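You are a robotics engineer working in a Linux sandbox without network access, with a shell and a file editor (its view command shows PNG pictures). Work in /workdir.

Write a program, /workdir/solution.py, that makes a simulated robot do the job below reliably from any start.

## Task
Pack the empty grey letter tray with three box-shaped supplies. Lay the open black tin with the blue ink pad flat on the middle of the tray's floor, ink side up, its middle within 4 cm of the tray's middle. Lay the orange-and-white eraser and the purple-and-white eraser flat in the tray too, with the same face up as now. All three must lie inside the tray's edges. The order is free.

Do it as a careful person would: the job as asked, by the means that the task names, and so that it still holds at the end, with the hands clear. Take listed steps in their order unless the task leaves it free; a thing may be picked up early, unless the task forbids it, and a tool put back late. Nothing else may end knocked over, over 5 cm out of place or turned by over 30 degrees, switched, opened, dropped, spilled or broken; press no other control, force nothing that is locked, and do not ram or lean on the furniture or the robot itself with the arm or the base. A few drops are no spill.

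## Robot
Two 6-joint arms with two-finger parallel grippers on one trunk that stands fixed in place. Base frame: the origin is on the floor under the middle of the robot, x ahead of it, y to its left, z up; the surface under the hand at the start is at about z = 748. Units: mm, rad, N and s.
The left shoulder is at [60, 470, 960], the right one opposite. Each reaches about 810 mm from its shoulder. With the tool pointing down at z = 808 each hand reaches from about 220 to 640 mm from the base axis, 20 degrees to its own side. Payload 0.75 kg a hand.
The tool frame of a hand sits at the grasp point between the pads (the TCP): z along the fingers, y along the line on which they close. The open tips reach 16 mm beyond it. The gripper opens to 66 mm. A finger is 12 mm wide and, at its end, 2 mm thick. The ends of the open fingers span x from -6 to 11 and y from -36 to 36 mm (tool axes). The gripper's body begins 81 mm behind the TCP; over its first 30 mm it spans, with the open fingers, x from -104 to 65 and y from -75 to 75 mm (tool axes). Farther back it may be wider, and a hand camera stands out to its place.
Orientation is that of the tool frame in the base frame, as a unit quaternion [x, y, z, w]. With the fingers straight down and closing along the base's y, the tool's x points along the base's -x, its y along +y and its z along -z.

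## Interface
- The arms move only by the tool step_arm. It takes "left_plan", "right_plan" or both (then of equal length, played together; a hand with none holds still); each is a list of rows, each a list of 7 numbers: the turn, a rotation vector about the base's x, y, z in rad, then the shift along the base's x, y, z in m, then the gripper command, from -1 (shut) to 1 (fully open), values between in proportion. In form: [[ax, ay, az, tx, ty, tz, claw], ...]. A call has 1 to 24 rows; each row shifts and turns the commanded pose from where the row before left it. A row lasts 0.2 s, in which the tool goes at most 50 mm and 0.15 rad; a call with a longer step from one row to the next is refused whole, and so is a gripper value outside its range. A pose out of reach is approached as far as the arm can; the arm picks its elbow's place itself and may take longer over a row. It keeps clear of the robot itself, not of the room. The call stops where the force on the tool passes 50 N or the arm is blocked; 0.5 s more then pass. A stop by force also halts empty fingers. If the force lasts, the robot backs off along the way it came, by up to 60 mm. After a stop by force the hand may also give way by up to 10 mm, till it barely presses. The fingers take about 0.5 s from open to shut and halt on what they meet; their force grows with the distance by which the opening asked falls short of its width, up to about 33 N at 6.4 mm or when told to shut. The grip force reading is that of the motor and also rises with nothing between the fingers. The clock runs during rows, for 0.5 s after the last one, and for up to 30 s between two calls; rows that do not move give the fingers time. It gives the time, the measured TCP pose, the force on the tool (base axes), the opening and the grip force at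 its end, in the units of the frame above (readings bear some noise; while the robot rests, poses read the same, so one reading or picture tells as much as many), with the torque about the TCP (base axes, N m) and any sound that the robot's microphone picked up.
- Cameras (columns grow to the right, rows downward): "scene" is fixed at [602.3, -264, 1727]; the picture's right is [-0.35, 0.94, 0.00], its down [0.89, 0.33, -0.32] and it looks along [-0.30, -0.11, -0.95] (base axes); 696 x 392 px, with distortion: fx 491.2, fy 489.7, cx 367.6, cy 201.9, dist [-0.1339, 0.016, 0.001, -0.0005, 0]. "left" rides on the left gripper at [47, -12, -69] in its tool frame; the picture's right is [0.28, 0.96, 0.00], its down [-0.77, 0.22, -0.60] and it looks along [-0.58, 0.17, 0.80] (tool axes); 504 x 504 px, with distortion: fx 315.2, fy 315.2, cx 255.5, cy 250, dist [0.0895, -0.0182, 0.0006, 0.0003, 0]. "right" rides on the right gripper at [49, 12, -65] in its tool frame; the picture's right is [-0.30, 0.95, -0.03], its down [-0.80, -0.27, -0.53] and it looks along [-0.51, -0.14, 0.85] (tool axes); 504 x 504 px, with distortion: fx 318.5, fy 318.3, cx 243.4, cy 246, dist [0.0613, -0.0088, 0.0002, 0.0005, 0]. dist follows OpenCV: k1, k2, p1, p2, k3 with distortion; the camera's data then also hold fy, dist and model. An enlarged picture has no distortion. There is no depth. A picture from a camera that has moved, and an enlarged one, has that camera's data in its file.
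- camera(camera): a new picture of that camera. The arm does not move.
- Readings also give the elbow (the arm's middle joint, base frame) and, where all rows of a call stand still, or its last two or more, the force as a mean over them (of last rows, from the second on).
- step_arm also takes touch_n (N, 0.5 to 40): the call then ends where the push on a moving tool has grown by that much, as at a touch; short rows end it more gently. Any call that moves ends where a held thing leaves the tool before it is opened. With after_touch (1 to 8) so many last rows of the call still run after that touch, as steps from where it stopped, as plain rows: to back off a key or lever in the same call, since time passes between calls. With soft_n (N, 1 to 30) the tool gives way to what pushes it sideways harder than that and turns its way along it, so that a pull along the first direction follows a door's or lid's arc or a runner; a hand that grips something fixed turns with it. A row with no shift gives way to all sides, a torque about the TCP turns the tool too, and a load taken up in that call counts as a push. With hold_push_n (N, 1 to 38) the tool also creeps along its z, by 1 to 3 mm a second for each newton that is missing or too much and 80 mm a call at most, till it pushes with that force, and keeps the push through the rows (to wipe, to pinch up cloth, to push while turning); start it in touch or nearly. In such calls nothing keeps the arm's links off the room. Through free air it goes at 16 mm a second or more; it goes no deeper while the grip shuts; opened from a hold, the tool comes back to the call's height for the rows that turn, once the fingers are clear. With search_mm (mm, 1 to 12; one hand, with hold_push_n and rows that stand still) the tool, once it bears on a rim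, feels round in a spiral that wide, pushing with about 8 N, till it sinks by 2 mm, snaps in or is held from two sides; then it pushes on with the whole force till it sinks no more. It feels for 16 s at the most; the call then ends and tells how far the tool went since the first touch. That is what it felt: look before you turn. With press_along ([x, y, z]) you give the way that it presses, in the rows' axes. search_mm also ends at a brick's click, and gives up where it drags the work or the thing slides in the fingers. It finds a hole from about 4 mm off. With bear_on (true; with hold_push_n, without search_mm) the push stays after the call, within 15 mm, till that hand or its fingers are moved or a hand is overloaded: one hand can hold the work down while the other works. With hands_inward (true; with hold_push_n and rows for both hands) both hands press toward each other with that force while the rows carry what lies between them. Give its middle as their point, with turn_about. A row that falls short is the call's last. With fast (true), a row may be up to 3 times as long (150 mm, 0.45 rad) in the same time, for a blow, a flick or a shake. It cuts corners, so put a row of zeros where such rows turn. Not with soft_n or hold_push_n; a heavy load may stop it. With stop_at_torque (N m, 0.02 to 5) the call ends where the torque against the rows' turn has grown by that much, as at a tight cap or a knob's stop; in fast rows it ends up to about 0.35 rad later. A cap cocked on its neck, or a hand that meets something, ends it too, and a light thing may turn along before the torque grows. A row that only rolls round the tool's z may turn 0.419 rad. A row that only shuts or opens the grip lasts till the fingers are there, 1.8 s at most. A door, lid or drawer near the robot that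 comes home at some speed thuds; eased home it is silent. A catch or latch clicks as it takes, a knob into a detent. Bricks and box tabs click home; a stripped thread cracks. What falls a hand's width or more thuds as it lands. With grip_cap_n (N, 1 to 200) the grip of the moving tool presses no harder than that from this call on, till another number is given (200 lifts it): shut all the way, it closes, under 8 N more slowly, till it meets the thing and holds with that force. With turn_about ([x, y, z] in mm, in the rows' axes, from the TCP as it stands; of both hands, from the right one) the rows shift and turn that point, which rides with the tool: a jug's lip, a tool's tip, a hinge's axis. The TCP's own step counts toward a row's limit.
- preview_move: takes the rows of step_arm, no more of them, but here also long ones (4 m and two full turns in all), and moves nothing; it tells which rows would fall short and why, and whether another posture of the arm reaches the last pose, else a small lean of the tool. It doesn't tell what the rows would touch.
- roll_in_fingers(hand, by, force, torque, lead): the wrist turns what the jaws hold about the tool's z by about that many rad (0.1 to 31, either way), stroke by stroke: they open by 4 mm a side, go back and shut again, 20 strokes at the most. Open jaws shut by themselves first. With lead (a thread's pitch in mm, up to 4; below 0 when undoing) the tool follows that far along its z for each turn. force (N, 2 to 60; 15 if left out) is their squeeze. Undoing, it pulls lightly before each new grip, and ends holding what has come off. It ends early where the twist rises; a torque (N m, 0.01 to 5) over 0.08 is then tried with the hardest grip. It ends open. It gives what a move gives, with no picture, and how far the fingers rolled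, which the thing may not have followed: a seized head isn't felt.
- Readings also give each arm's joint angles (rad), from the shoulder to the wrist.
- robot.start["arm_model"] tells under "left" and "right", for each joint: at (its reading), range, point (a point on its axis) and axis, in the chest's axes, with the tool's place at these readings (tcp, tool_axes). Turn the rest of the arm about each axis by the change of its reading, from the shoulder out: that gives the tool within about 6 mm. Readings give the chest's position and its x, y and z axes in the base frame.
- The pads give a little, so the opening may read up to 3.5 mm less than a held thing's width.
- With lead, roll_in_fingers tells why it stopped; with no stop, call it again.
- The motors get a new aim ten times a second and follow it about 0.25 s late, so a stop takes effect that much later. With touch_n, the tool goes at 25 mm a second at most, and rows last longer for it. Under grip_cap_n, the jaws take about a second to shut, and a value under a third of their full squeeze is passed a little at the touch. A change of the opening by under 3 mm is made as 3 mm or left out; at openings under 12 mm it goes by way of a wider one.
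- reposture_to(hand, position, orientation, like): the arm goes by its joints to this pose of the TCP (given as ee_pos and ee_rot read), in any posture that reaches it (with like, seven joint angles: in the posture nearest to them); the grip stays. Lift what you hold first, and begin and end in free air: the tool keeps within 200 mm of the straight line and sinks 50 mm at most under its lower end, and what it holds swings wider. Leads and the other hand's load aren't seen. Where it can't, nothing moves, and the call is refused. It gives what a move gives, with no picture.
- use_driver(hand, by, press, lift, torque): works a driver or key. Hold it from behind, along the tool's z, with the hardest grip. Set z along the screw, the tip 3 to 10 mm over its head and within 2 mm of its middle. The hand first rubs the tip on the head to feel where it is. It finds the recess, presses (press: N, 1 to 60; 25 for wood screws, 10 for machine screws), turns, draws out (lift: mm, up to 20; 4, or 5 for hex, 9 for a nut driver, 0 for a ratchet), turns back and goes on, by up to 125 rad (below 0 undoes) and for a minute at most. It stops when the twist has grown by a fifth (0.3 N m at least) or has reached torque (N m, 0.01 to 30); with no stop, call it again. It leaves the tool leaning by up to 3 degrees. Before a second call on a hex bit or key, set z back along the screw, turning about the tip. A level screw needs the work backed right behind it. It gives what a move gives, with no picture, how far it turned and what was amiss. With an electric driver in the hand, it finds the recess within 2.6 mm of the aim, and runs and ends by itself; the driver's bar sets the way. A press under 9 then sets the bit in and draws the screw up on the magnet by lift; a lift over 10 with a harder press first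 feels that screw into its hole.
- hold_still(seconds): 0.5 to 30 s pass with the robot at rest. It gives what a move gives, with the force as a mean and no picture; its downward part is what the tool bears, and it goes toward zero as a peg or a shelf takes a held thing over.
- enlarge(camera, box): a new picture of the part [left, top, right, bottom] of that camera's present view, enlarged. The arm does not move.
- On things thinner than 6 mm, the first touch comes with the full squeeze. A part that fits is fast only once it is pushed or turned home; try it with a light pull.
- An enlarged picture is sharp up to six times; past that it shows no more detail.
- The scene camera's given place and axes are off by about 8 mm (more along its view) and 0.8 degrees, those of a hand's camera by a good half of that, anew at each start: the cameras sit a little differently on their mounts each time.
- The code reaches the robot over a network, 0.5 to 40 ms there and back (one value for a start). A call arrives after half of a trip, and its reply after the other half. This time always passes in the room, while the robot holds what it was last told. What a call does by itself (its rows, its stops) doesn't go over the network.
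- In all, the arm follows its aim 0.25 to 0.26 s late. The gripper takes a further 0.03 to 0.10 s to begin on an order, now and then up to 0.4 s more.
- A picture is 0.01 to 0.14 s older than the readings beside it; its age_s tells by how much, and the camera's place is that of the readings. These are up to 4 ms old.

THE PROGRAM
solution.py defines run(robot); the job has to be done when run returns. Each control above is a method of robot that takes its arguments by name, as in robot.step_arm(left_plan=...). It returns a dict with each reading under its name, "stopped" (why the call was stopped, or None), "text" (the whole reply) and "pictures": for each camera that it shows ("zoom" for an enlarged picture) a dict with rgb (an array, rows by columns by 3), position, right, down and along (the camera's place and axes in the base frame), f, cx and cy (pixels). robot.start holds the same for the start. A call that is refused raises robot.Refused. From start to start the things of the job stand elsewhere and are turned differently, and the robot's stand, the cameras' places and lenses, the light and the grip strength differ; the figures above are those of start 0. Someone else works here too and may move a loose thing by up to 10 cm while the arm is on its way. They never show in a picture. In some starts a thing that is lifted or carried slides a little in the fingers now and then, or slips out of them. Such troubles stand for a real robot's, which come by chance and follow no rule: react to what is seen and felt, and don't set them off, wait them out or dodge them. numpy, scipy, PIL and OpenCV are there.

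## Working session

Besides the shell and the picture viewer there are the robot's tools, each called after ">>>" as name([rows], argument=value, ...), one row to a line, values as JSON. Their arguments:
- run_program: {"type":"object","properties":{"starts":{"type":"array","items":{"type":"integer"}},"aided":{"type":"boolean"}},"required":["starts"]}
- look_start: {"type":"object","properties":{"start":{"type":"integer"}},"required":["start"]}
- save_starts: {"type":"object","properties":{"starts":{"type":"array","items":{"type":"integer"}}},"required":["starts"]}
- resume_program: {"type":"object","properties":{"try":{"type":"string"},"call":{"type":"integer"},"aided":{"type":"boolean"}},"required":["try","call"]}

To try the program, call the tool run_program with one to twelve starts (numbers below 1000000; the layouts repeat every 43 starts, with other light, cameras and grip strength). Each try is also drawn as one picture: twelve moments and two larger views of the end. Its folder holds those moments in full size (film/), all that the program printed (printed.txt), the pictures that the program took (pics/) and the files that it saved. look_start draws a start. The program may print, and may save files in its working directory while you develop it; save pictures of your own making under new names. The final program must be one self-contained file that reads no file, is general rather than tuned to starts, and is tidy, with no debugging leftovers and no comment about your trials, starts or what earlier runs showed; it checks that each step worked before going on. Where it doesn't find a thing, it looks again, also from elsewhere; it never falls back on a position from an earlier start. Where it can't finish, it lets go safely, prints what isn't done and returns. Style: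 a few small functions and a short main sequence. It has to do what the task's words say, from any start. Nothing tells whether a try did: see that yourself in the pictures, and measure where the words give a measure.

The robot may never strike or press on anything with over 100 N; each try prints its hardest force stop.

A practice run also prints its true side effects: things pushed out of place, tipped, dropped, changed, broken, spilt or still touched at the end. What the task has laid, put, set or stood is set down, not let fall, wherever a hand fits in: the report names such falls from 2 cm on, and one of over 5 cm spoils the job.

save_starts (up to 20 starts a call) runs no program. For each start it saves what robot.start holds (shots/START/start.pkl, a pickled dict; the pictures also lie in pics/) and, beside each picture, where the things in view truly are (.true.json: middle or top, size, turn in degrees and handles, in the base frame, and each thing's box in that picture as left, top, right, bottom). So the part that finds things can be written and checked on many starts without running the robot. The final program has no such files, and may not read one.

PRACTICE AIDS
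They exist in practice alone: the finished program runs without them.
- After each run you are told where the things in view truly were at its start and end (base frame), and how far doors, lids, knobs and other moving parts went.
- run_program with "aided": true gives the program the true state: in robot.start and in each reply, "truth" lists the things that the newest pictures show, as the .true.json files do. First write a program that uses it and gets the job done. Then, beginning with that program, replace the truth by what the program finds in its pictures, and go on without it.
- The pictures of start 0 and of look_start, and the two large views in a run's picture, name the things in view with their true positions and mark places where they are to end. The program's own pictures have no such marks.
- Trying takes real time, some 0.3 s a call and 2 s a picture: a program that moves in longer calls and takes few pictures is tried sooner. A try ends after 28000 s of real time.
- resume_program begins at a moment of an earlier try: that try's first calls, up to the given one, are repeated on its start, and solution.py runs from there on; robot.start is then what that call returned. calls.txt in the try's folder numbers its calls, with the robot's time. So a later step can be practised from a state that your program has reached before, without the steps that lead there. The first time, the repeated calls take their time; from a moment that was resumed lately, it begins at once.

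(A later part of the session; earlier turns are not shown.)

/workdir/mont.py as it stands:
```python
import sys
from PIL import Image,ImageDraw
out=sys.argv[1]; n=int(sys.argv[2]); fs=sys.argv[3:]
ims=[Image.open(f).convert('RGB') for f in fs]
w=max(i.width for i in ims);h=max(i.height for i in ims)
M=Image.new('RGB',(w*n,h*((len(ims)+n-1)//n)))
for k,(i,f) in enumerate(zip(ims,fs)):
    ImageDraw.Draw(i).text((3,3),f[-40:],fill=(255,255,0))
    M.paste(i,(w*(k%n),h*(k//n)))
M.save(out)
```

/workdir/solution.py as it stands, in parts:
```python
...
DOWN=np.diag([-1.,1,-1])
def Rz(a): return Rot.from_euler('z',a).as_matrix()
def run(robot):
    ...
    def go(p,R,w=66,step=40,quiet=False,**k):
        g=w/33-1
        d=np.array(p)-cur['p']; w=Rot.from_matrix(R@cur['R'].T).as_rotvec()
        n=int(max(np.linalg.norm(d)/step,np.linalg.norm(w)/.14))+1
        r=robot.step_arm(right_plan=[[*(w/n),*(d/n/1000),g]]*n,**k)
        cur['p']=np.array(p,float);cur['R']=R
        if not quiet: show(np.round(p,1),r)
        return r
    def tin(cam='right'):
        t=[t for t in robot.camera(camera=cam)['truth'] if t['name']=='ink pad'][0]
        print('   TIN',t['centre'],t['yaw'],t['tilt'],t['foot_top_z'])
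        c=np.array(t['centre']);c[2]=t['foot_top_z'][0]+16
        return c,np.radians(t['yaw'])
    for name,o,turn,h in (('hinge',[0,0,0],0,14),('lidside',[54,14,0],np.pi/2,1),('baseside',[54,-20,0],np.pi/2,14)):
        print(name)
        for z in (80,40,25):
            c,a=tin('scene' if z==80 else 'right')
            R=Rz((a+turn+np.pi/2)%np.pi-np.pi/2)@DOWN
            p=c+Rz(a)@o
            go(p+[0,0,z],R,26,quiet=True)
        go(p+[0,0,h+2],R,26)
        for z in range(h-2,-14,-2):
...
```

View /tmp/a.png

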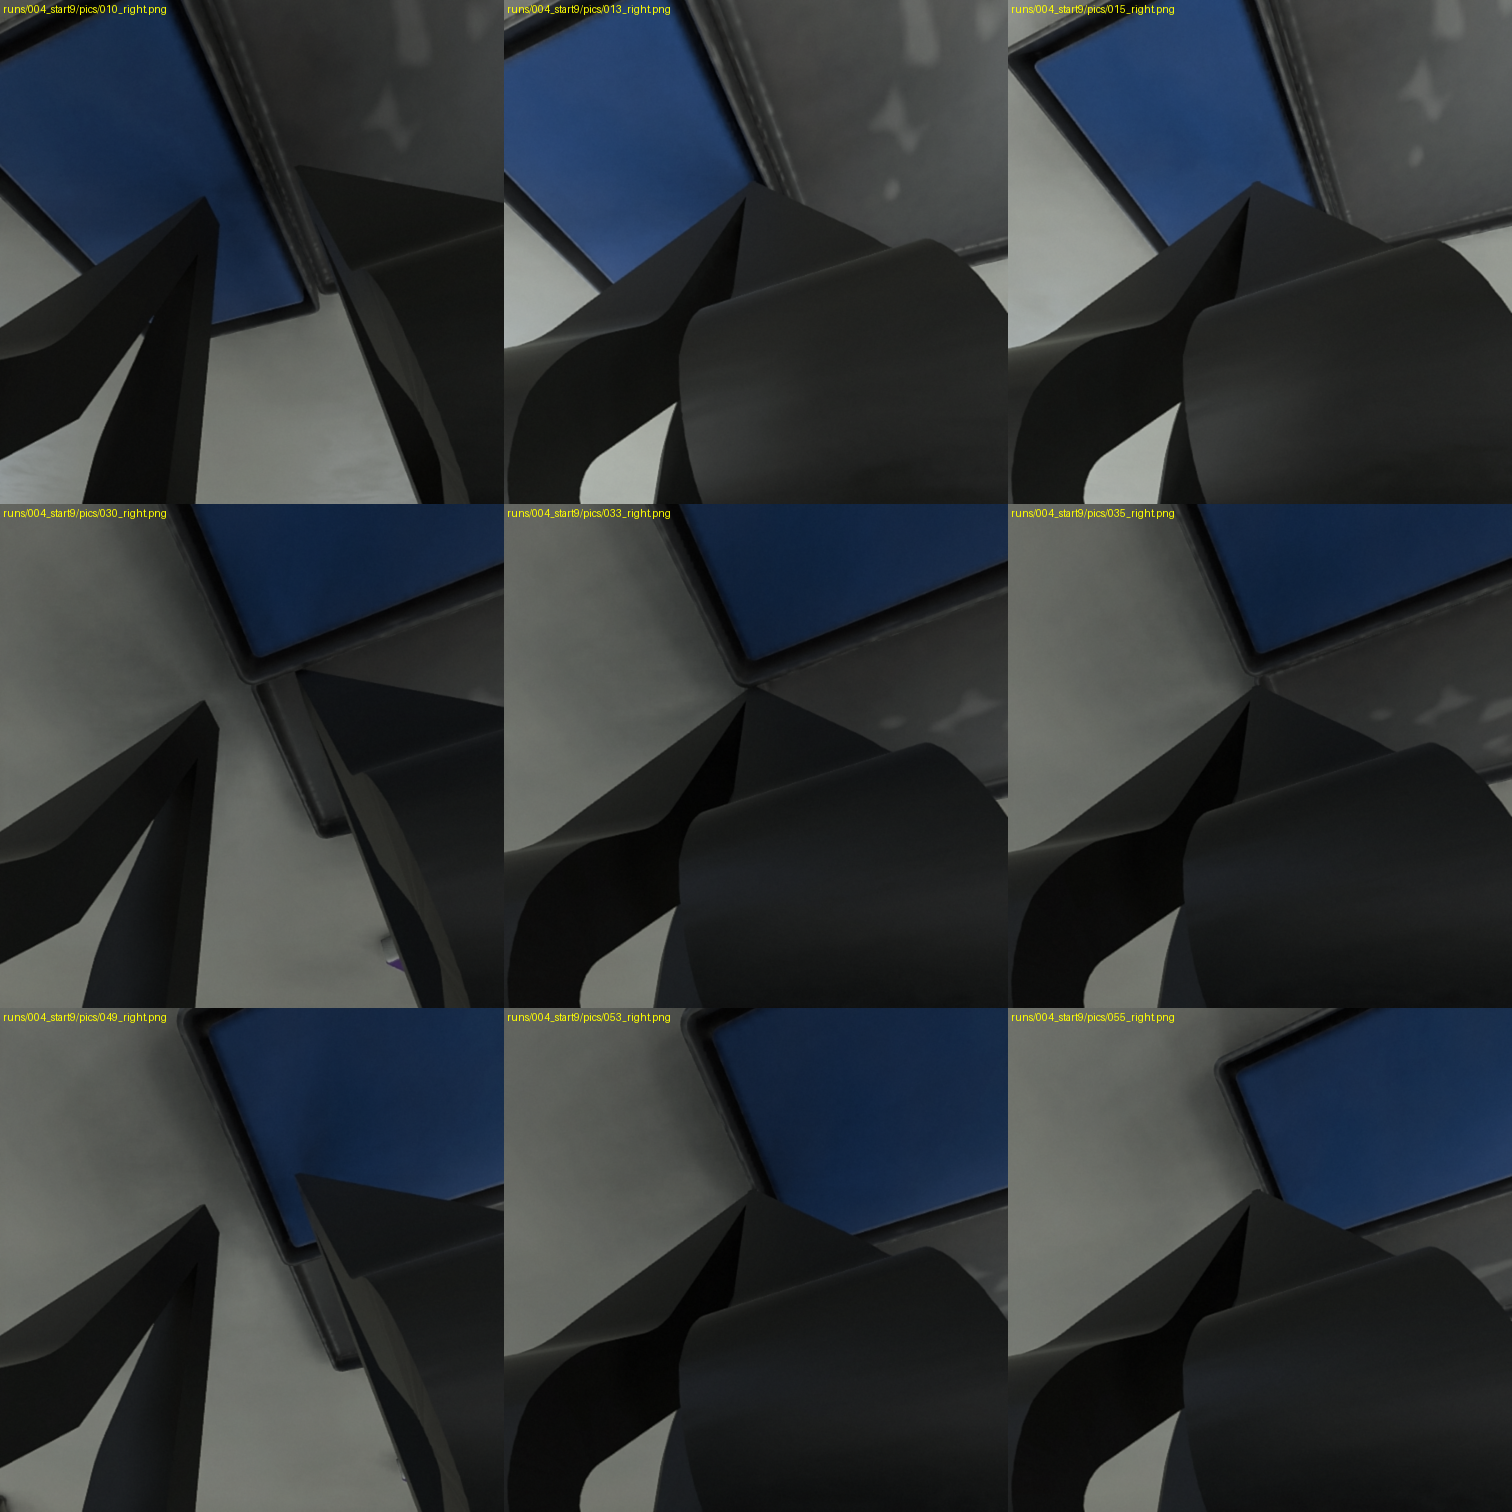

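```bash
cd /workdir; python3 - <<'E'
s=open('solution.py').read()
s=s[:s.index("    for name,o,turn,h")]
open('exp_head.py','w').write(s)
s+='''
    def touch(p,R,w,z0):
        r=go(p+[0,0,z0],R,w,quiet=True); f0=r['right_ft_force'][2]
        for z in np.arange(z0-2.5,-24,-2.5):
            r=go(p+[0,0,z],R,w,quiet=True)
            if r['right_ft_force'][2]>max(f0,5)+4.5: break
        print('  touch: tip above table',round(r['right_ee_pos'][2]-p[2],1),'cmd',z,r['right_ft_force'],r['right_ee_pos'])
    for name,o,turn,h,w in (('table',[-80,0,0],0,0,0),('lid',[0,38,0],0,8,0),('pad',[0,-38,0],0,16,0),('hinge',[0,3,0],0,16,26),('lidside',[54,36,0],np.pi/2,8,26),('baseside',[54,-20,0],np.pi/2,16,26)):
        print(name)
        for z in (80,35):
            c,a=tin('scene' if z==80 else 'right')
            R=Rz((a+turn+np.pi/2)%np.pi-np.pi/2)@DOWN
            p=c+Rz(a)@o
            go(p+[0,0,z],R,w,quiet=True)
        touch(p,R,w,h+2)
        q=cur['p'].copy()
        if w:
            tin()
            for w in (20,14,0): go(cur['p'],R,w)
            tin()
            go(q+[0,0,45],R,0,step=8);tin()
            go(q+[0,0,2],R,0,step=8,quiet=True);
            go(cur['p'],R,26,quiet=True);
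        go(q+[0,0,110],R,26,quiet=True)
'''
open('solution.py','w').write(s)
E
```

```text
(no output)
```

>>> run_program(starts=[9], aided=true)

```text
start 9: the program ran to its end; ended at 79 s after 95 calls; force stops 0; side effects: none; picture: runs/005_start9/film.png
truly, at the start (base frame, mm): ink pad middle [438.0, -248.0, 754.0], turned -54.0 degrees; out tray top [521.0, 50.0, 750.0], turned -102.0 degrees; eraser middle [389.0, 270.0, 752.0], turned 95.0 degrees; eraser middle [612.0, -151.0, 752.0], turned 66.0 degrees; out tray middle [521.0, 50.0, 779.0], turned -102.0 degrees
truly, at the end (base frame, mm): ink pad middle [447.0, -233.0, 755.0], turned -59.0 degrees; out tray top [521.0, 50.0, 750.0], turned -102.0 degrees; eraser middle [389.0, 270.0, 752.0], turned 95.0 degrees; eraser middle [612.0, -151.0, 752.0], turned 66.0 degrees; out tray middle [521.0, 50.0, 779.0], turned -102.0 degrees
ouch: tip above table 0.9 cmd -8.0 [0.0, -1.5, 10.8] [388.6, -185.2, 762.9]
lid
   TIN [438.0, -248.0, 754.0] -54.0 0 [746.0, 763.0]
   TIN [438.0, -248.0, 754.0] -54.0 0 [746.0, 763.0]
  touch: tip above table 4.4 cmd -5.0 [0.6, 1.3, 12.3] [468.1, -225.3, 766.4]
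pad
   TIN [444.0, -244.0, 755.0] -54.0 0 [747.0, 763.0]
   TIN [444.0, -244.0, 755.0] -54.0 0 [747.0, 763.0]
  touch: tip above table 13.9 cmd 5.5 [5.0, 1.7, 9.8] [413.1, -266.5, 776.9]
hinge
   TIN [448.0, -241.0, 755.0] -54.0 0 [747.0, 763.0]
   TIN [448.0, -241.0, 755.0] -54.0 0 [747.0, 763.0]
  touch: tip above table 13.7 cmd 5.5 [1.5, 0.8, 10.0] [449.3, -239.0, 776.7]
   TIN [448.0, -241.0, 755.0] -54.0 0 [747.0, 763.0]
[ 450.4 -239.2  768.5] 31.3 [449.3, -239.0, 776.7] [-4.0, -2.3, 9.4] 20.4 0.4 None
[ 450.4 -239.2  768.5] 32.3 [449.3, -239.1, 776.7] [-4.3, -2.1, 10.8] 14.8 0.3 None
[ 450.4 -239.2  768.5] 33.2 [449.4, -239.0, 776.7] [-4.2, -2.1, 10.0] 2.2 33.0 None
   TIN [450.0, -240.0, 755.0] -56.0 0 [747.0, 763.0]
[ 450.4 -239.2  813.5] 35.0 [439.4, -245.5, 796.6] [-1.1, -0.7, -10.6] 2.2 32.9 None
   TIN [439.0, -246.0, 774.0] -56.0 1 [765.0, 784.0]
lidside
   TIN [449.0, -241.0, 755.0] -56.0 0 [747.0, 763.0]
   TIN [449.0, -241.0, 755.0] -56.0 0 [747.0, 763.0]
  touch: tip above table 3.5 cmd -5.0 [5.1, 2.3, 10.1] [507.5, -265.5, 766.5]
   TIN [449.0, -240.0, 755.0] -56.0 0 [747.0, 763.0]
[ 509.  -265.6  758. ] 49.2 [507.6, -265.2, 766.5] [-0.7, -1.7, 9.3] 20.4 0.6 None
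[ 509.  -265.6  758. ] 50.2 [507.5, -265.0, 766.5] [-1.4, 0.5, 8.4] 14.4 0.0 None
[ 509.  -265.6  758. ] 51.1 [507.6, -265.1, 766.6] [5.7, 3.1, 9.5] 2.2 32.7 None
   TIN [451.0, -239.0, 755.0] -58.0 0 [746.0, 763.0]
[ 509.  -265.6  803. ] 52.9 [496.4, -269.8, 782.4] [0.1, 0.4, -9.2] 2.2 32.7 None
   TIN [439.0, -244.0, 772.0] -58.0 3 [761.0, 784.0]
baseside
   TIN [450.0, -240.0, 755.0] -58.0 0 [747.0, 763.0]
   TIN [450.0, -240.0, 755.0] -58.0 0 [747.0, 763.0]
  touch: tip above table 13.2 cmd 3.0 [6.2, 2.9, 14.8] [461.6, -296.7, 776.2]
   TIN [450.0, -239.0, 755.0] -58.0 0 [747.0, 763.0]
[ 461.7 -296.4  766. ] 65.8 [462.1, -296.2, 776.1] [6.4, 2.2, 12.9] 20.4 0.1 None
[ 461.7 -296.4  766. ] 66.5 [461.9, -295.3, 776.2] [2.2, 0.2, 11.6] 14.4 0.5 None
[ 461.7 -296.4  766. ] 72.1 [462.2, -296.4, 776.2] [-1.5, -1.5, 12.1] 8.9 32.9 None
   TIN [454.0, -244.0, 754.0] -58.0 0 [746.0, 763.0]
[ 461.7 -296.4  811. ] 73.8 [451.1, -301.3, 795.3] [-1.8, -0.5, -10.5] 2.2 33.6 None
   TIN [442.0, -246.0, 773.0] -60.0 1 [763.0, 783.0]
```

```bash
cd /workdir; d=$(ls -d runs/* | tail -1); head -14 $d/printed.txt
```

```text
table
   TIN [438.0, -248.0, 754.0] -54.0 0 [746.0, 763.0]
   TIN [438.0, -248.0, 754.0] -54.0 0 [746.0, 763.0]
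  touch: tip above table 0.9 cmd -8.0 [0.0, -1.5, 10.8] [388.6, -185.2, 762.9]
lid
   TIN [438.0, -248.0, 754.0] -54.0 0 [746.0, 763.0]
   TIN [438.0, -248.0, 754.0] -54.0 0 [746.0, 763.0]
  touch: tip above table 4.4 cmd -5.0 [0.6, 1.3, 12.3] [468.1, -225.3, 766.4]
pad
   TIN [444.0, -244.0, 755.0] -54.0 0 [747.0, 763.0]
   TIN [444.0, -244.0, 755.0] -54.0 0 [747.0, 763.0]
  touch: tip above table 13.9 cmd 5.5 [5.0, 1.7, 9.8] [413.1, -266.5, 776.9]
hinge
   TIN [448.0, -241.0, 755.0] -54.0 0 [747.0, 763.0]
```

```bash
cd /workdir; cat > reach.py <<'E'
import json,os,numpy as np,pickle
from scipy.spatial.transform import Rotation as Rot
for s in sorted(int(x) for x in os.listdir('shots')):
    t=[x for x in json.load(open(f'shots/{s}/pics/000_scene.true.json'))['things'] if 'centre' in x]
    o=f'{s:3d}'
    tr=[x for x in t if x['name']=='out tray'][0]
    for x in t:
        if x['name'] not in('ink pad','eraser','out tray'):continue
        c=np.array(x['centre'][:2]);dl=c-[60,470];dr=c-[60,-470]
        d=dl if np.hypot(*dl)<np.hypot(*dr) else dr
        rel=(x['yaw']-np.degrees(np.arctan2(d[1],d[0]))+90)%180-90
        o+=f" | {x['name'][-4:]} L{np.hypot(*dl):4.0f} R{np.hypot(*dr):4.0f} a{rel:3.0f}"
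        if x['name']=='eraser':
            a=np.radians(tr['yaw']);q=np.array([[np.cos(a),np.sin(a)],[-np.sin(a),np.cos(a)]])@(c-tr['centre'][:2])
            o+=f" g{np.linalg.norm(np.maximum(abs(q)-[127,172],0)):3.0f}"
    print(o)
for s in range(20):
    d=pickle.load(open(f'shots/{s}/start.pkl','rb'));o=''
    for h in('left','right'):
        p=d['pictures'][h];R=Rot.from_quat(d[h+'_ee_rot']).as_matrix()
        o+=f"{np.round(R.T@(p['position']-d[h+'_ee_pos']))} {np.round(R.T@p['along'],2)} {p['f']} {p['rgb'].shape[:2]} | "
    print(o,d['pictures']['scene']['rgb'].shape)
E
python3 reach.py; python3 mont.py /tmp/a.png 4 shots/{1,2,5,7,9,13}/pics/000_{left,right}.png
```

```text
  0 |  pad L1015 R 196 a 61 | aser L1107 R 377 a 13 g 42 | aser L 713 R 597 a-69 g 61 | tray L 878 R 406 a 10
  1 |  pad L 939 R 359 a 26 | aser L 972 R 546 a-19 g140 | aser L 527 R 768 a  1 g 63 | tray L 622 R 503 a-52
  2 |  pad L 855 R 293 a-26 | aser L 758 R 423 a -1 g 73 | aser L 384 R 801 a 61 g134 | tray L 625 R 598 a 29
  3 |  pad L 872 R 305 a 52 | aser L 436 R 700 a 69 g 92 | aser L 966 R 629 a 79 g105 | tray L 703 R 623 a 49
  4 |  pad L 713 R 476 a-21 | aser L 370 R 853 a 18 g 50 | aser L 700 R 632 a 22 g 70 | tray L 506 R 722 a-43
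  5 |  pad L 853 R 257 a 60 | aser L 919 R 566 a-29 g 76 | aser L 369 R 706 a 37 g 88 | tray L 667 R 624 a-46
  6 |  pad L 816 R 346 a 18 | aser L 451 R 776 a-49 g 52 | aser L 915 R 638 a 69 g161 | tray L 543 R 605 a-50
  7 |  pad L 971 R 421 a 77 | aser L 918 R 569 a 20 g 85 | aser L 453 R 650 a 28 g 73 | tray L 680 R 569 a 51
  8 |  pad L 759 R 285 a 58 | aser L 736 R 591 a-49 g 32 | aser L 252 R 815 a-86 g116 | tray L 542 R 645 a-46
  9 |  pad L 811 R 438 a-84 | aser L 385 R 810 a-54 g 61 | aser L 831 R 638 a 36 g 51 | tray L 624 R 695 a-60
 10 |  pad L 836 R 280 a -6 | aser L 769 R 417 a 48 g148 | aser L 235 R 800 a-68 g137 | tray L 553 R 639 a-39
 11 |  pad L1014 R 426 a-84 | aser L 946 R 682 a 20 g104 | aser L 348 R 655 a-60 g147 | tray L 654 R 544 a 56
 12 |  pad L 855 R 610 a 65 | aser L 743 R 621 a-38 g 31 | aser L 418 R 812 a 22 g 36 | tray L 525 R 670 a-53
 13 |  pad L1074 R 520 a 61 | aser L 898 R 522 a -6 g 83 | aser L 583 R 760 a-18 g 74 | tray L 667 R 540 a 48
 14 |  pad L 945 R 533 a-76 | aser L 475 R 837 a  2 g104 | aser L 807 R 697 a-63 g133 | tray L 588 R 555 a-56
 15 |  pad L 833 R 483 a 38 | aser L 492 R 834 a-60 g115 | aser L 914 R 633 a-84 g133 | tray L 592 R 548 a 47
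 16 |  pad L 829 R 299 a 35 | aser L 315 R 778 a-73 g 70 | aser L 884 R 458 a 47 g173 | tray L 544 R 598 a 58
 17 |  pad L 865 R 368 a-33 | aser L 366 R 731 a 10 g151 | aser L 900 R 532 a-37 g 83 | tray L 676 R 573 a 44
 18 |  pad L 853 R 255 a-41 | aser L 911 R 351 a-61 g189 | aser L 400 R 740 a-24 g130 | tray L 734 R 608 a 28
 19 |  pad L 821 R 372 a-48 | aser L 827 R 524 a-81 g184 | aser L 306 R 780 a 28 g 46 | tray L 502 R 659 a-44
[ 48. -12. -68.] [-0.57  0.17  0.8 ] 315.2 (504, 504) | [ 49.  12. -65.] [-0.51 -0.13  0.85] 318.5 (504, 504) |  (392, 696, 3)
[ 54. -12. -65.] [-0.6   0.17  0.78] 301.5 (504, 504) | [ 55.  20. -70.] [-0.62 -0.14  0.77] 300.2 (504, 504) |  (392, 696, 3)
[ 49. -11. -67.] [-0.54  0.19  0.82] 311.6 (504, 504) | [ 46.  19. -67.] [-0.62 -0.13  0.77] 315.6 (504, 504) |  (392, 696, 3)
[ 49. -13. -69.] [-0.59  0.11  0.8 ] 353.9 (504, 504) | [ 48.  18. -66.] [-0.58 -0.2   0.79] 338.2 (504, 504) |  (392, 696, 3)
[ 53.  -9. -69.] [-0.53  0.21  0.82] 300.1 (504, 504) | [ 50.  19. -68.] [-0.57 -0.08  0.81] 314.7 (504, 504) |  (392, 696, 3)
[ 55. -20. -69.] [-0.56  0.08  0.82] 366.2 (504, 504) | [ 53.  11. -66.] [-0.57 -0.17  0.8 ] 291.5 (504, 504) |  (392, 696, 3)
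[ 54. -20. -68.] [-0.52  0.08  0.85] 297.3 (504, 504) | [ 47.  10. -65.] [-0.6  -0.21  0.78] 336.9 (504, 504) |  (392, 696, 3)
[ 45. -11. -64.] [-0.61  0.15  0.78] 368.1 (504, 504) | [ 53.  19. -68.] [-0.51 -0.12  0.85] 332.8 (504, 504) |  (392, 696, 3)
[ 50. -18. -68.] [-0.61  0.14  0.78] 302.9 (504, 504) | [ 56.  14. -70.] [-0.62 -0.19  0.76] 310.6 (504, 504) |  (392, 696, 3)
[ 54.  -8. -69.] [-0.6   0.14  0.79] 352.6 (504, 504) | [ 48.  20. -70.] [-0.57 -0.2   0.8 ] 324.6 (504, 504) |  (392, 696, 3)
[ 55. -19. -70.] [-0.63  0.11  0.77] 315.6 (504, 504) | [ 52.  15. -67.] [-0.59 -0.15  0.79] 386.1 (504, 504) |  (392, 696, 3)
[ 50. -17. -69.] [-0.59  0.15  0.79] 355.9 (504, 504) | [ 50.  20. -68.] [-0.58 -0.21  0.79] 369.9 (504, 504) |  (392, 696, 3)
[ 51. -10. -68.] [-0.6   0.11  0.79] 311.6 (504, 504) | [ 54.  11. -66.] [-0.6  -0.15  0.79] 345.4 (504, 504) |  (392, 696, 3)
[ 49. -20. -66.] [-0.59  0.13  0.8 ] 298.7 (504, 504) | [ 57.  12. -71.] [-0.56 -0.16  0.81] 321.3 (504, 504) |  (392, 696, 3)
[ 52. -10. -70.] [-0.51  0.2   0.84] 335.6 (504, 504) | [ 53.  14. -69.] [-0.53 -0.17  0.83] 333.0 (504, 504) |  (392, 696, 3)
[ 50.  -8. -64.] [-0.61  0.22  0.76] 317.1 (504, 504) | [ 45.  13. -65.] [-0.59 -0.16  0.79] 316.8 (504, 504) |  (392, 696, 3)
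[ 48.  -8. -65.] [-0.61  0.16  0.78] 322.6 (504, 504) | [ 53.  12. -70.] [-0.5  -0.17  0.85] 383.4 (504, 504) |  (392, 696, 3)
[ 53. -15. -66.] [-0.6  0.1  0.8] 339.0 (504, 504) | [ 47.  10. -68.] [-0.55 -0.14  0.83] 339.6 (504, 504) |  (392, 696, 3)
[ 58. -11. -70.] [-0.61  0.15  0.78] 325.4 (504, 504) | [ 55.  17. -71.] [-0.63 -0.15  0.77] 319.7 (504, 504) |  (392, 696, 3)
[ 52. -17. -68.] [-0.54  0.14  0.83] 303.2 (504, 504) | [ 49.  15. -70.] [-0.63 -0.17  0.76] 359.8 (504, 504) |  (392, 696, 3)
```

View /tmp/a.png

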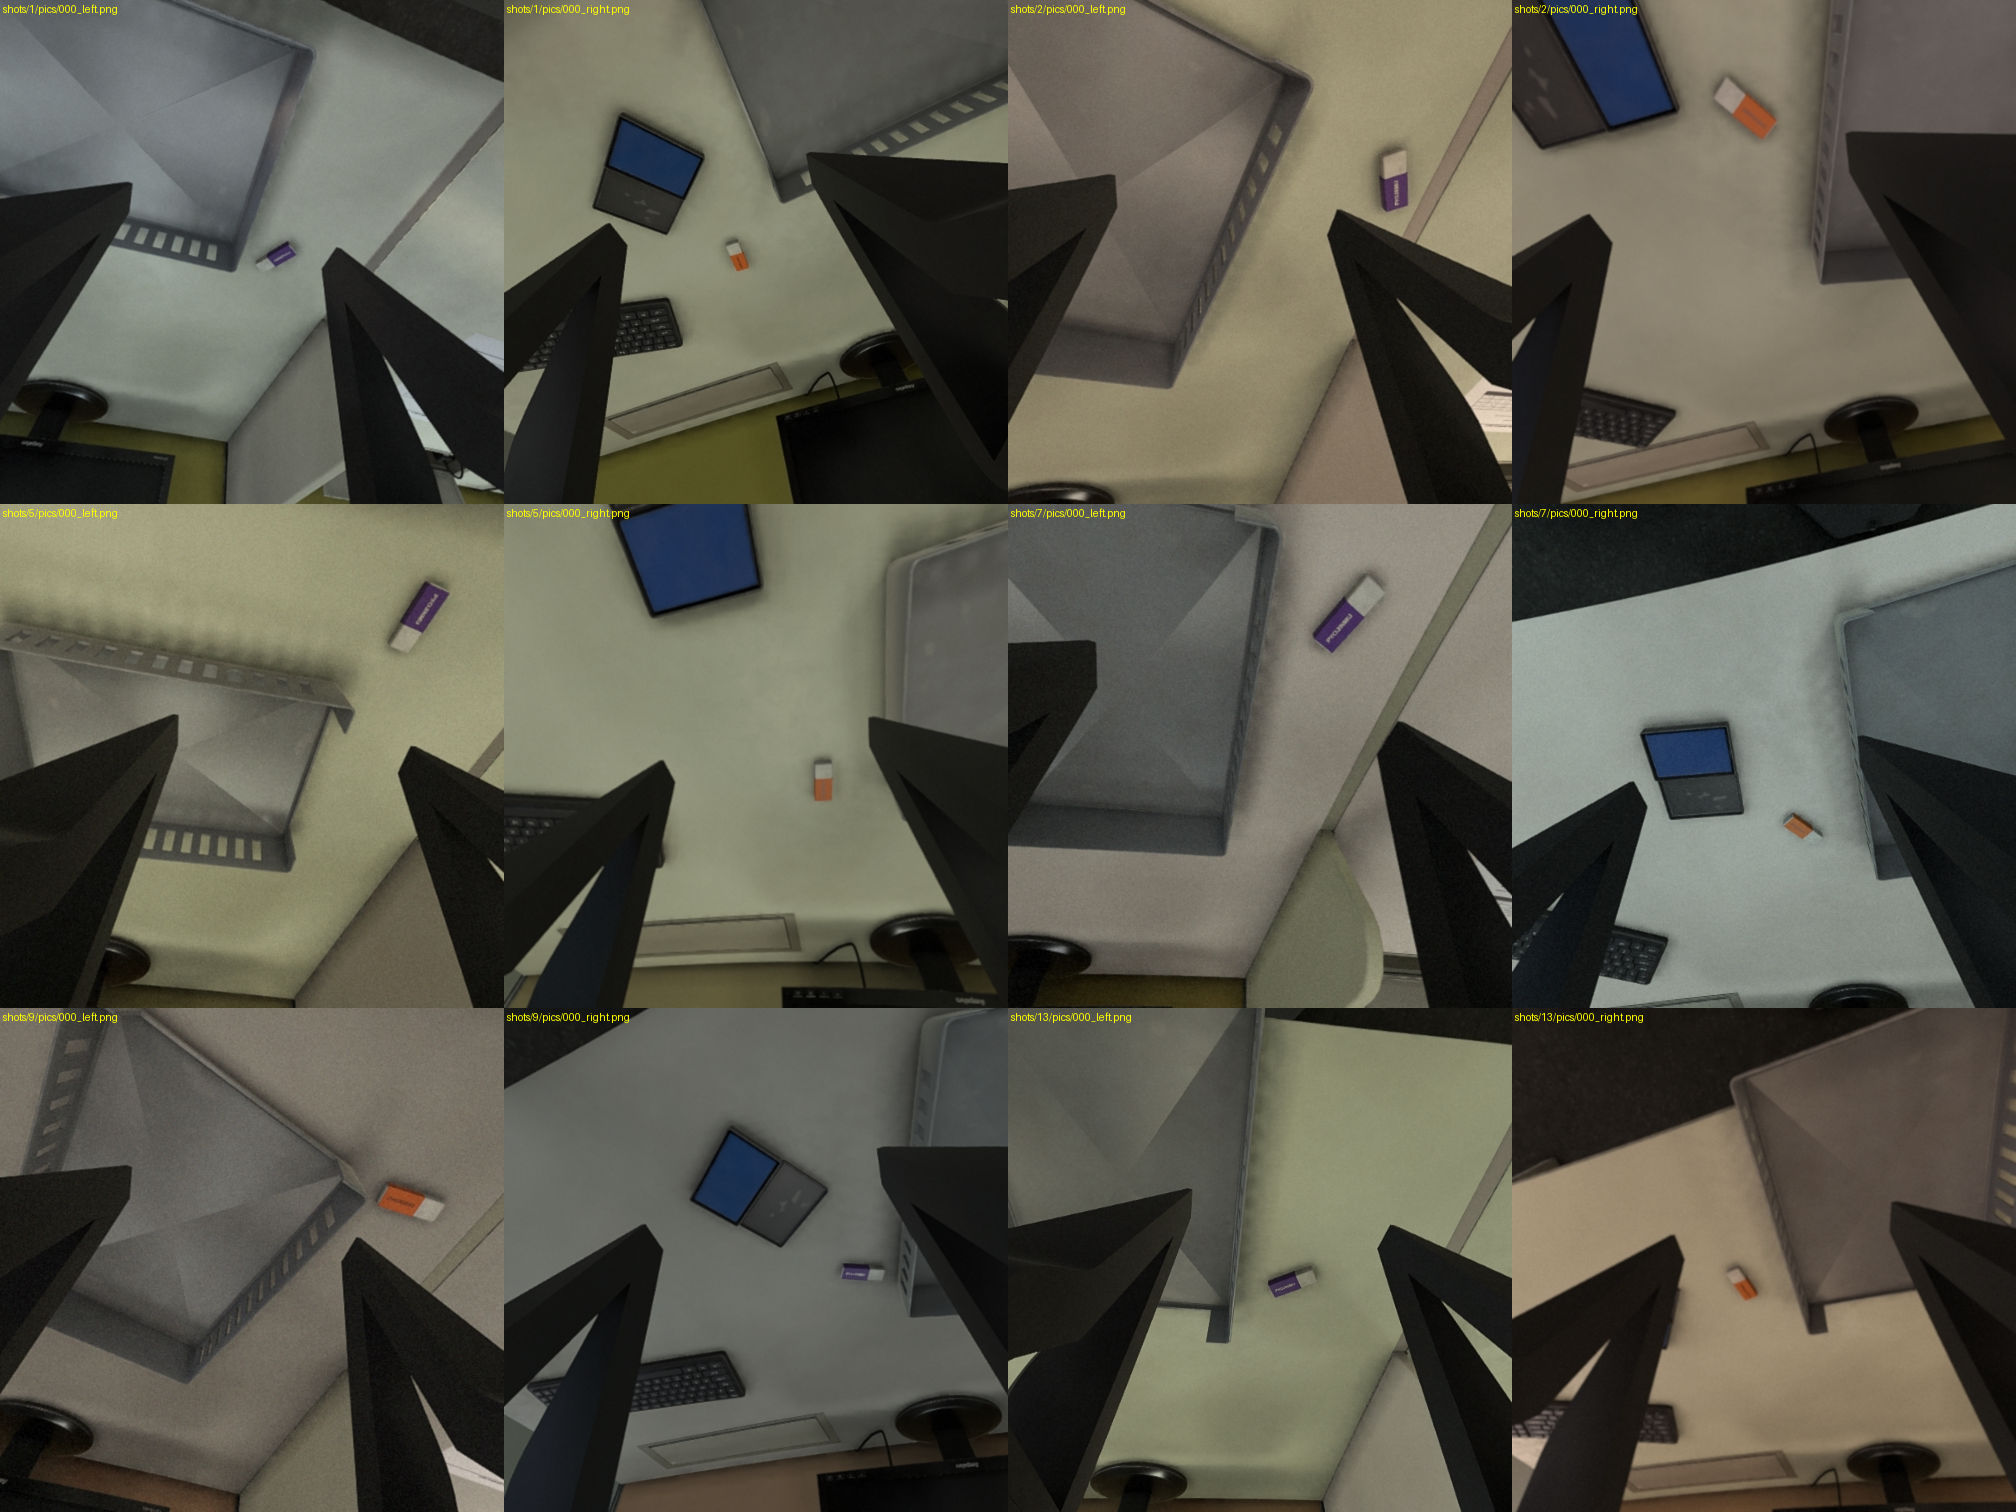

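```bash
cd /workdir; cat > rect.py <<'E'
import json,os,numpy as np,pickle,cv2
def project(p,P):
    v=np.asarray(P,float)-p['position'];z=v@p['along'];x=v@p['right']/z;y=v@p['down']/z
    k1,k2,p1,p2,k3=p.get('dist',np.zeros(5));r=x*x+y*y;g=1+r*(k1+r*(k2+r*k3))
    return np.stack([p['cx']+p['f']*(x*g+2*p1*x*y+p2*(r+2*x*x)),p['cy']+p.get('fy',p['f'])*(y*g+p1*(r+2*y*y)+2*p2*x*y)],-1)
ims=[]
for s in range(20):
    d=pickle.load(open(f'shots/{s}/start.pkl','rb'));p=d['pictures']['scene']
    X,Y=np.meshgrid(np.arange(1000,0,-3.),np.arange(600,-750,-3.),indexing='ij')
    uv=project(p,np.stack([X,Y,0*X+752],-1)).astype(np.float32)
    im=cv2.remap(p['rgb'],uv[...,0],uv[...,1],cv2.INTER_LINEAR)
    im=(255*(im/255)**.7).astype(np.uint8)
    for x in range(0,1000,200):
        for y in range(-600,601,200): cv2.circle(im,(int((600-y)/3),int((1000-x)/3)),2 if y else 3,(255,0,0),-1)
    cv2.putText(im,str(s),(5,20),0,.7,(255,255,0),2)
    ims.append(im)
cv2.imwrite('/tmp/a.png',np.vstack([np.hstack(ims[i:i+4]) for i in range(0,20,4)])[...,::-1])
E
python3 rect.py
```

```text
(no output)
```

View /tmp/a.png

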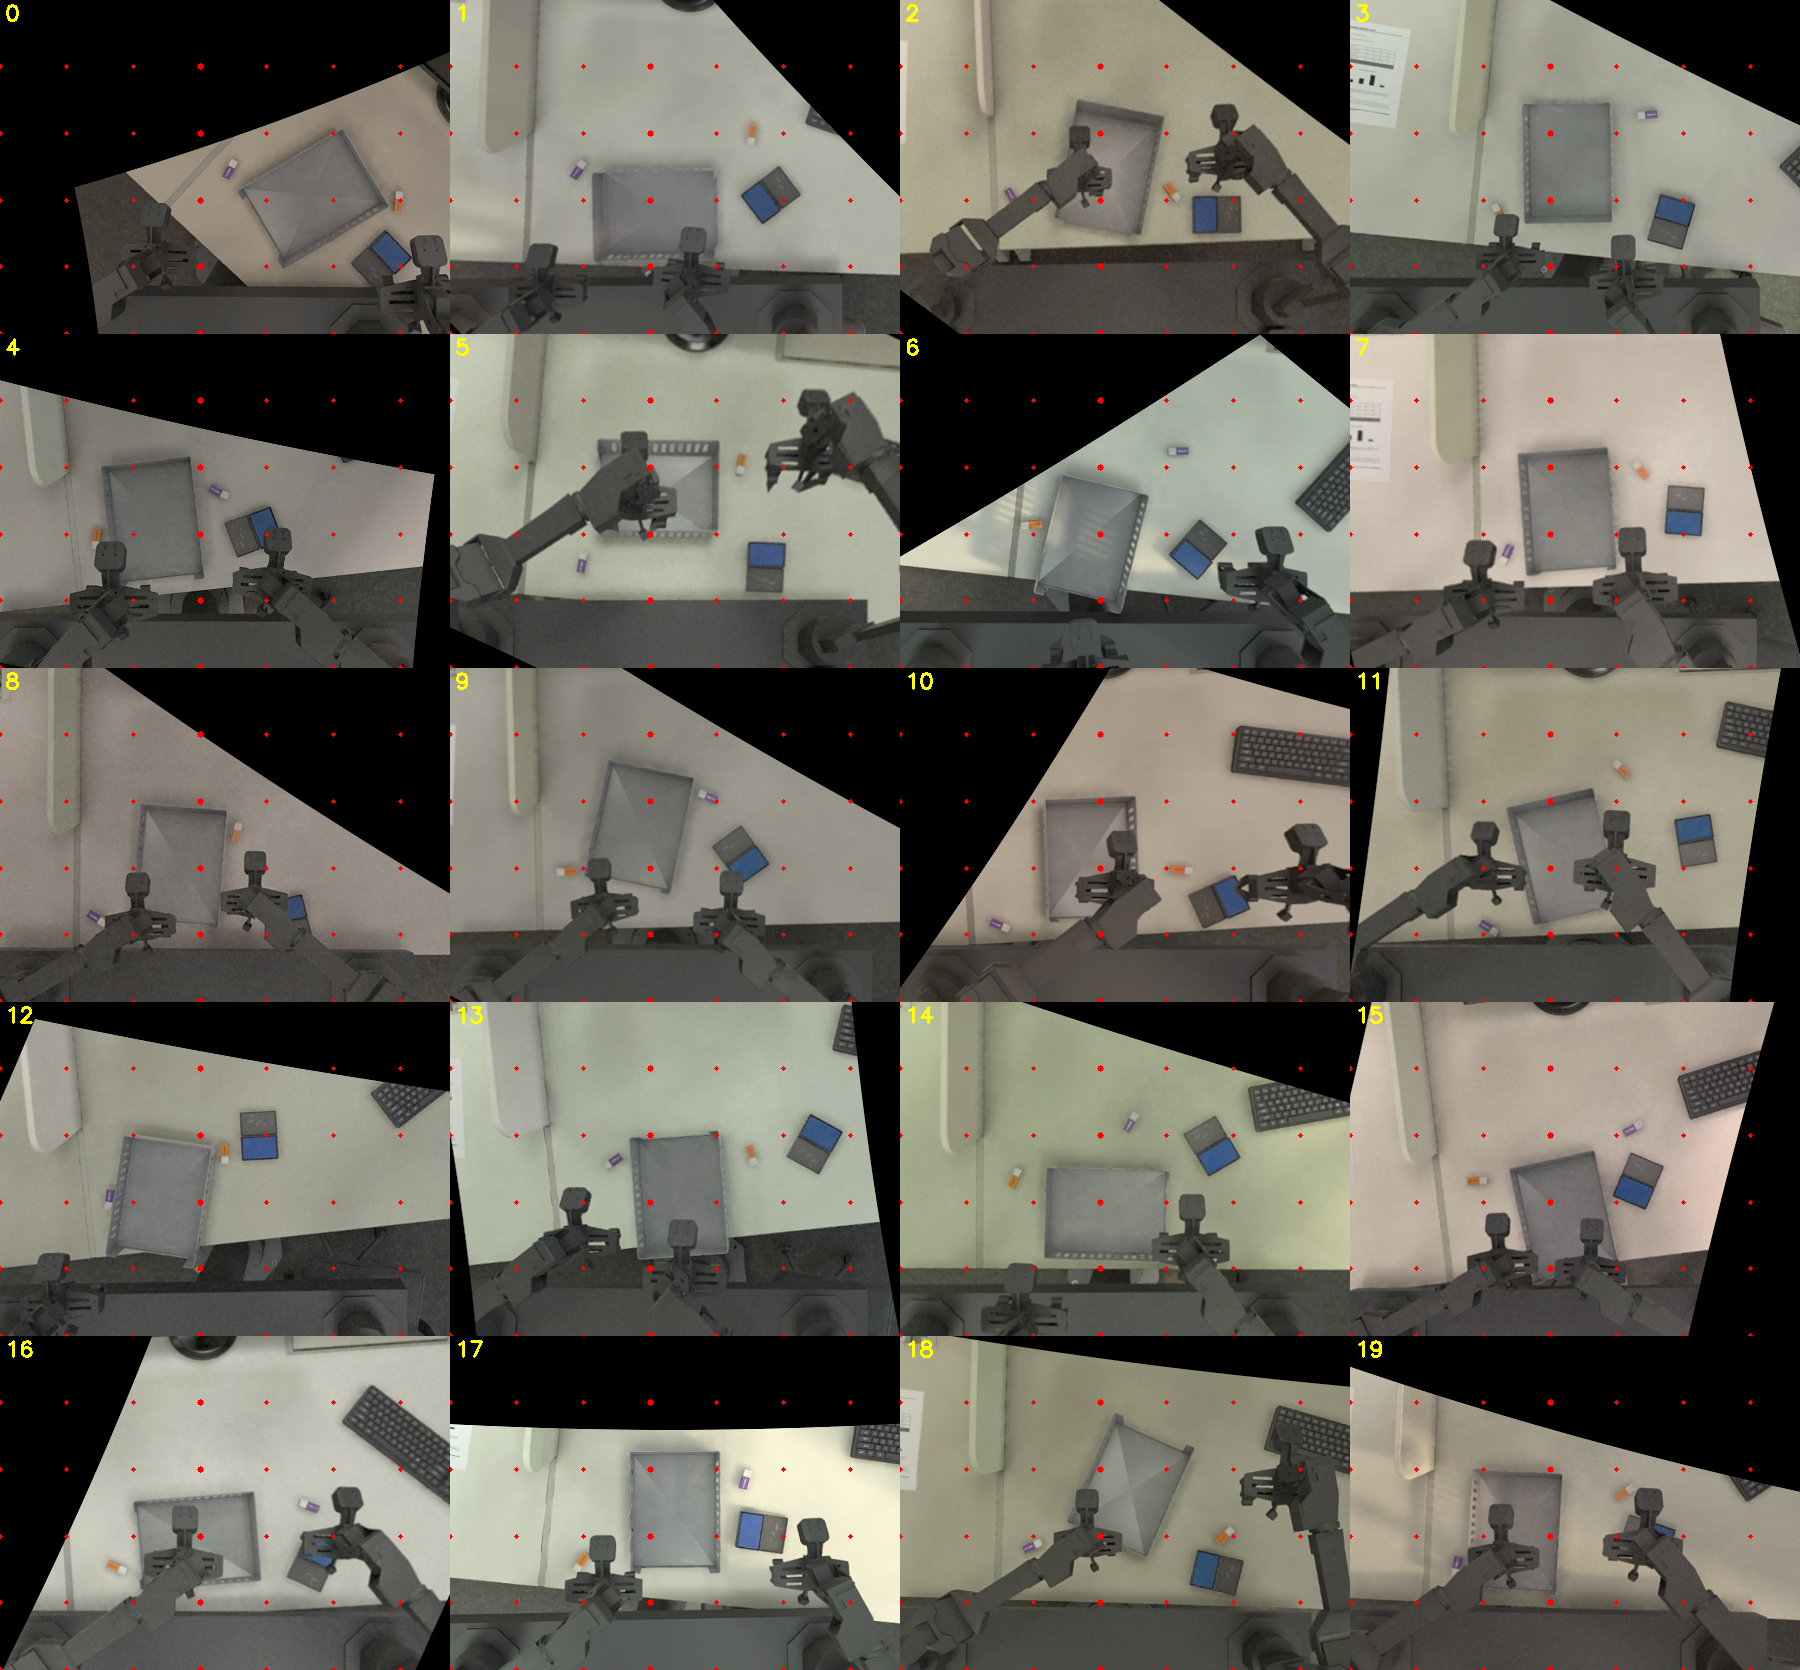

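```bash
cd /workdir; cp exp_head.py solution.py; cat >> solution.py <<'E'
    def Ry(a): return Rot.from_euler('y',a).as_matrix()
    def Rx(a): return Rot.from_euler('x',a).as_matrix()
    S=st['pictures']['scene']
    def zoom(c):
        p=S;v=c-p['position'];z=v@p['along'];u=p['cx']+p['f']*(v@p['right'])/z;w=p['cy']+p['f']*(v@p['down'])/z
        h=p['f']*170/z
        r=robot.enlarge(camera='scene',box=[int(u-h),int(w-h),int(u+h),int(w+h)]);print('POSE',[r['right_ee_pos'],r['right_ee_rot']])
    P=np.array([660.,-270,1050])
    R=Ry(-np.pi/2)@DOWN
    go(P,R);zoom(P-[90,0,0])
    go(P,Rx(np.pi/2)@R);zoom(P-[90,0,0])
    go(P,R)
    for rw in (560,580,590,598):
        R=Rz(.6)@Ry(-.4)@DOWN
        u=np.array([np.cos(.6),np.sin(.6),0])
        p=np.array([60,-470,0])+u*(rw+200*np.sin(.4))
        print('wrist radius',rw)
        for z in (920,870,860,850,920):
            r=go(p+[0,0,z],R)
        print(r['right_joint angles'])
E
```

```text
(no output)
```

>>> run_program(starts=[0], aided=true)

```text
start 0: the program crashed; ended at 3 s after 2 calls; force stops 0; side effects: none; picture: runs/006_start0/film.png
truly, at the start (base frame, mm): ink pad middle [248.0, -527.0, 756.0], turned 44.0 degrees; out tray top [438.0, -322.0, 752.0], turned -149.0 degrees; eraser middle [421.0, -577.0, 754.0], turned -4.0 degrees; eraser middle [513.0, -81.0, 754.0], turned -28.0 degrees; out tray middle [438.0, -322.0, 781.0], turned -149.0 degrees
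truly, at the end (base frame, mm): ink pad middle [248.0, -527.0, 756.0], turned 44.0 degrees; eraser middle [421.0, -577.0, 754.0], turned -4.0 degrees; eraser middle [513.0, -81.0, 754.0], turned -28.0 degrees; out tray middle [438.0, -322.0, 781.0], turned -149.0 degrees
[ 660. -270. 1050.] 2.9 [657.7, -273.7, 1041.9] [-13.4, -7.3, 1.4] 65.9 0.1 None
Traceback (most recent call last):
  File "solution.py", line 31, in run
    go(P,R);zoom(P-[90,0,0])
            ~~~~^^^^^^^^^^^^
  File "solution.py", line 28, in zoom
    r=robot.enlarge(camera='scene',box=[int(u-h),int(w-h),int(u+h),int(w+h)]);print('POSE',[r['right_ee_pos'],r['right_ee_rot']])
Refused: 472 is not a number from 0 to 392
```

```bash
cd /workdir; d=$(ls -d runs/* | tail -1); python3 - $d <<'E'
import sys,json,glob,cv2,numpy as np
from scipy.spatial.transform import Rotation as Rot
exec(open('rect.py').read().split('ims=[]')[0])
d=sys.argv[1]
poses=[eval(l[5:]) for l in open(d+'/printed.txt') if l.startswith('POSE')]
ims=[]
for k,(f,(p,q)) in enumerate(zip(sorted(glob.glob(d+'/pics/*zoom.png')),poses)):
    c={a:np.array(b) for a,b in json.load(open(f[:-3]+'json')).items()}
    A,Z=np.meshgrid(np.arange(-170,170,.4),np.arange(-240,40,.4))
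    P=np.stack([A*k,A*(1-k),Z],-1)@Rot.from_quat(q).as_matrix().T+p
    uv=project(c,P).astype(np.float32)
    im=cv2.remap(cv2.imread(f),uv[...,0],uv[...,1],cv2.INTER_CUBIC);im=(255*(im/255)**.6).astype(np.uint8)
    for a in range(-160,170,20):
        cv2.putText(im,str(a),(int((a+170)/.4)-12,12),0,.4,(0,255,255))
        for z in range(-220,40,20):
            cv2.circle(im,(int((a+170)/.4),int((z+240)/.4)),2,(0,0,255),-1);cv2.putText(im,str(z),(0,int((z+240)/.4)),0,.4,(0,255,255))
    ims.append(im)
cv2.imwrite('/tmp/a.png',np.hstack(ims))
E
```

```text
Traceback (most recent call last):
  File "<stdin>", line 18, in <module>
ValueError: need at least one array to concatenate
```

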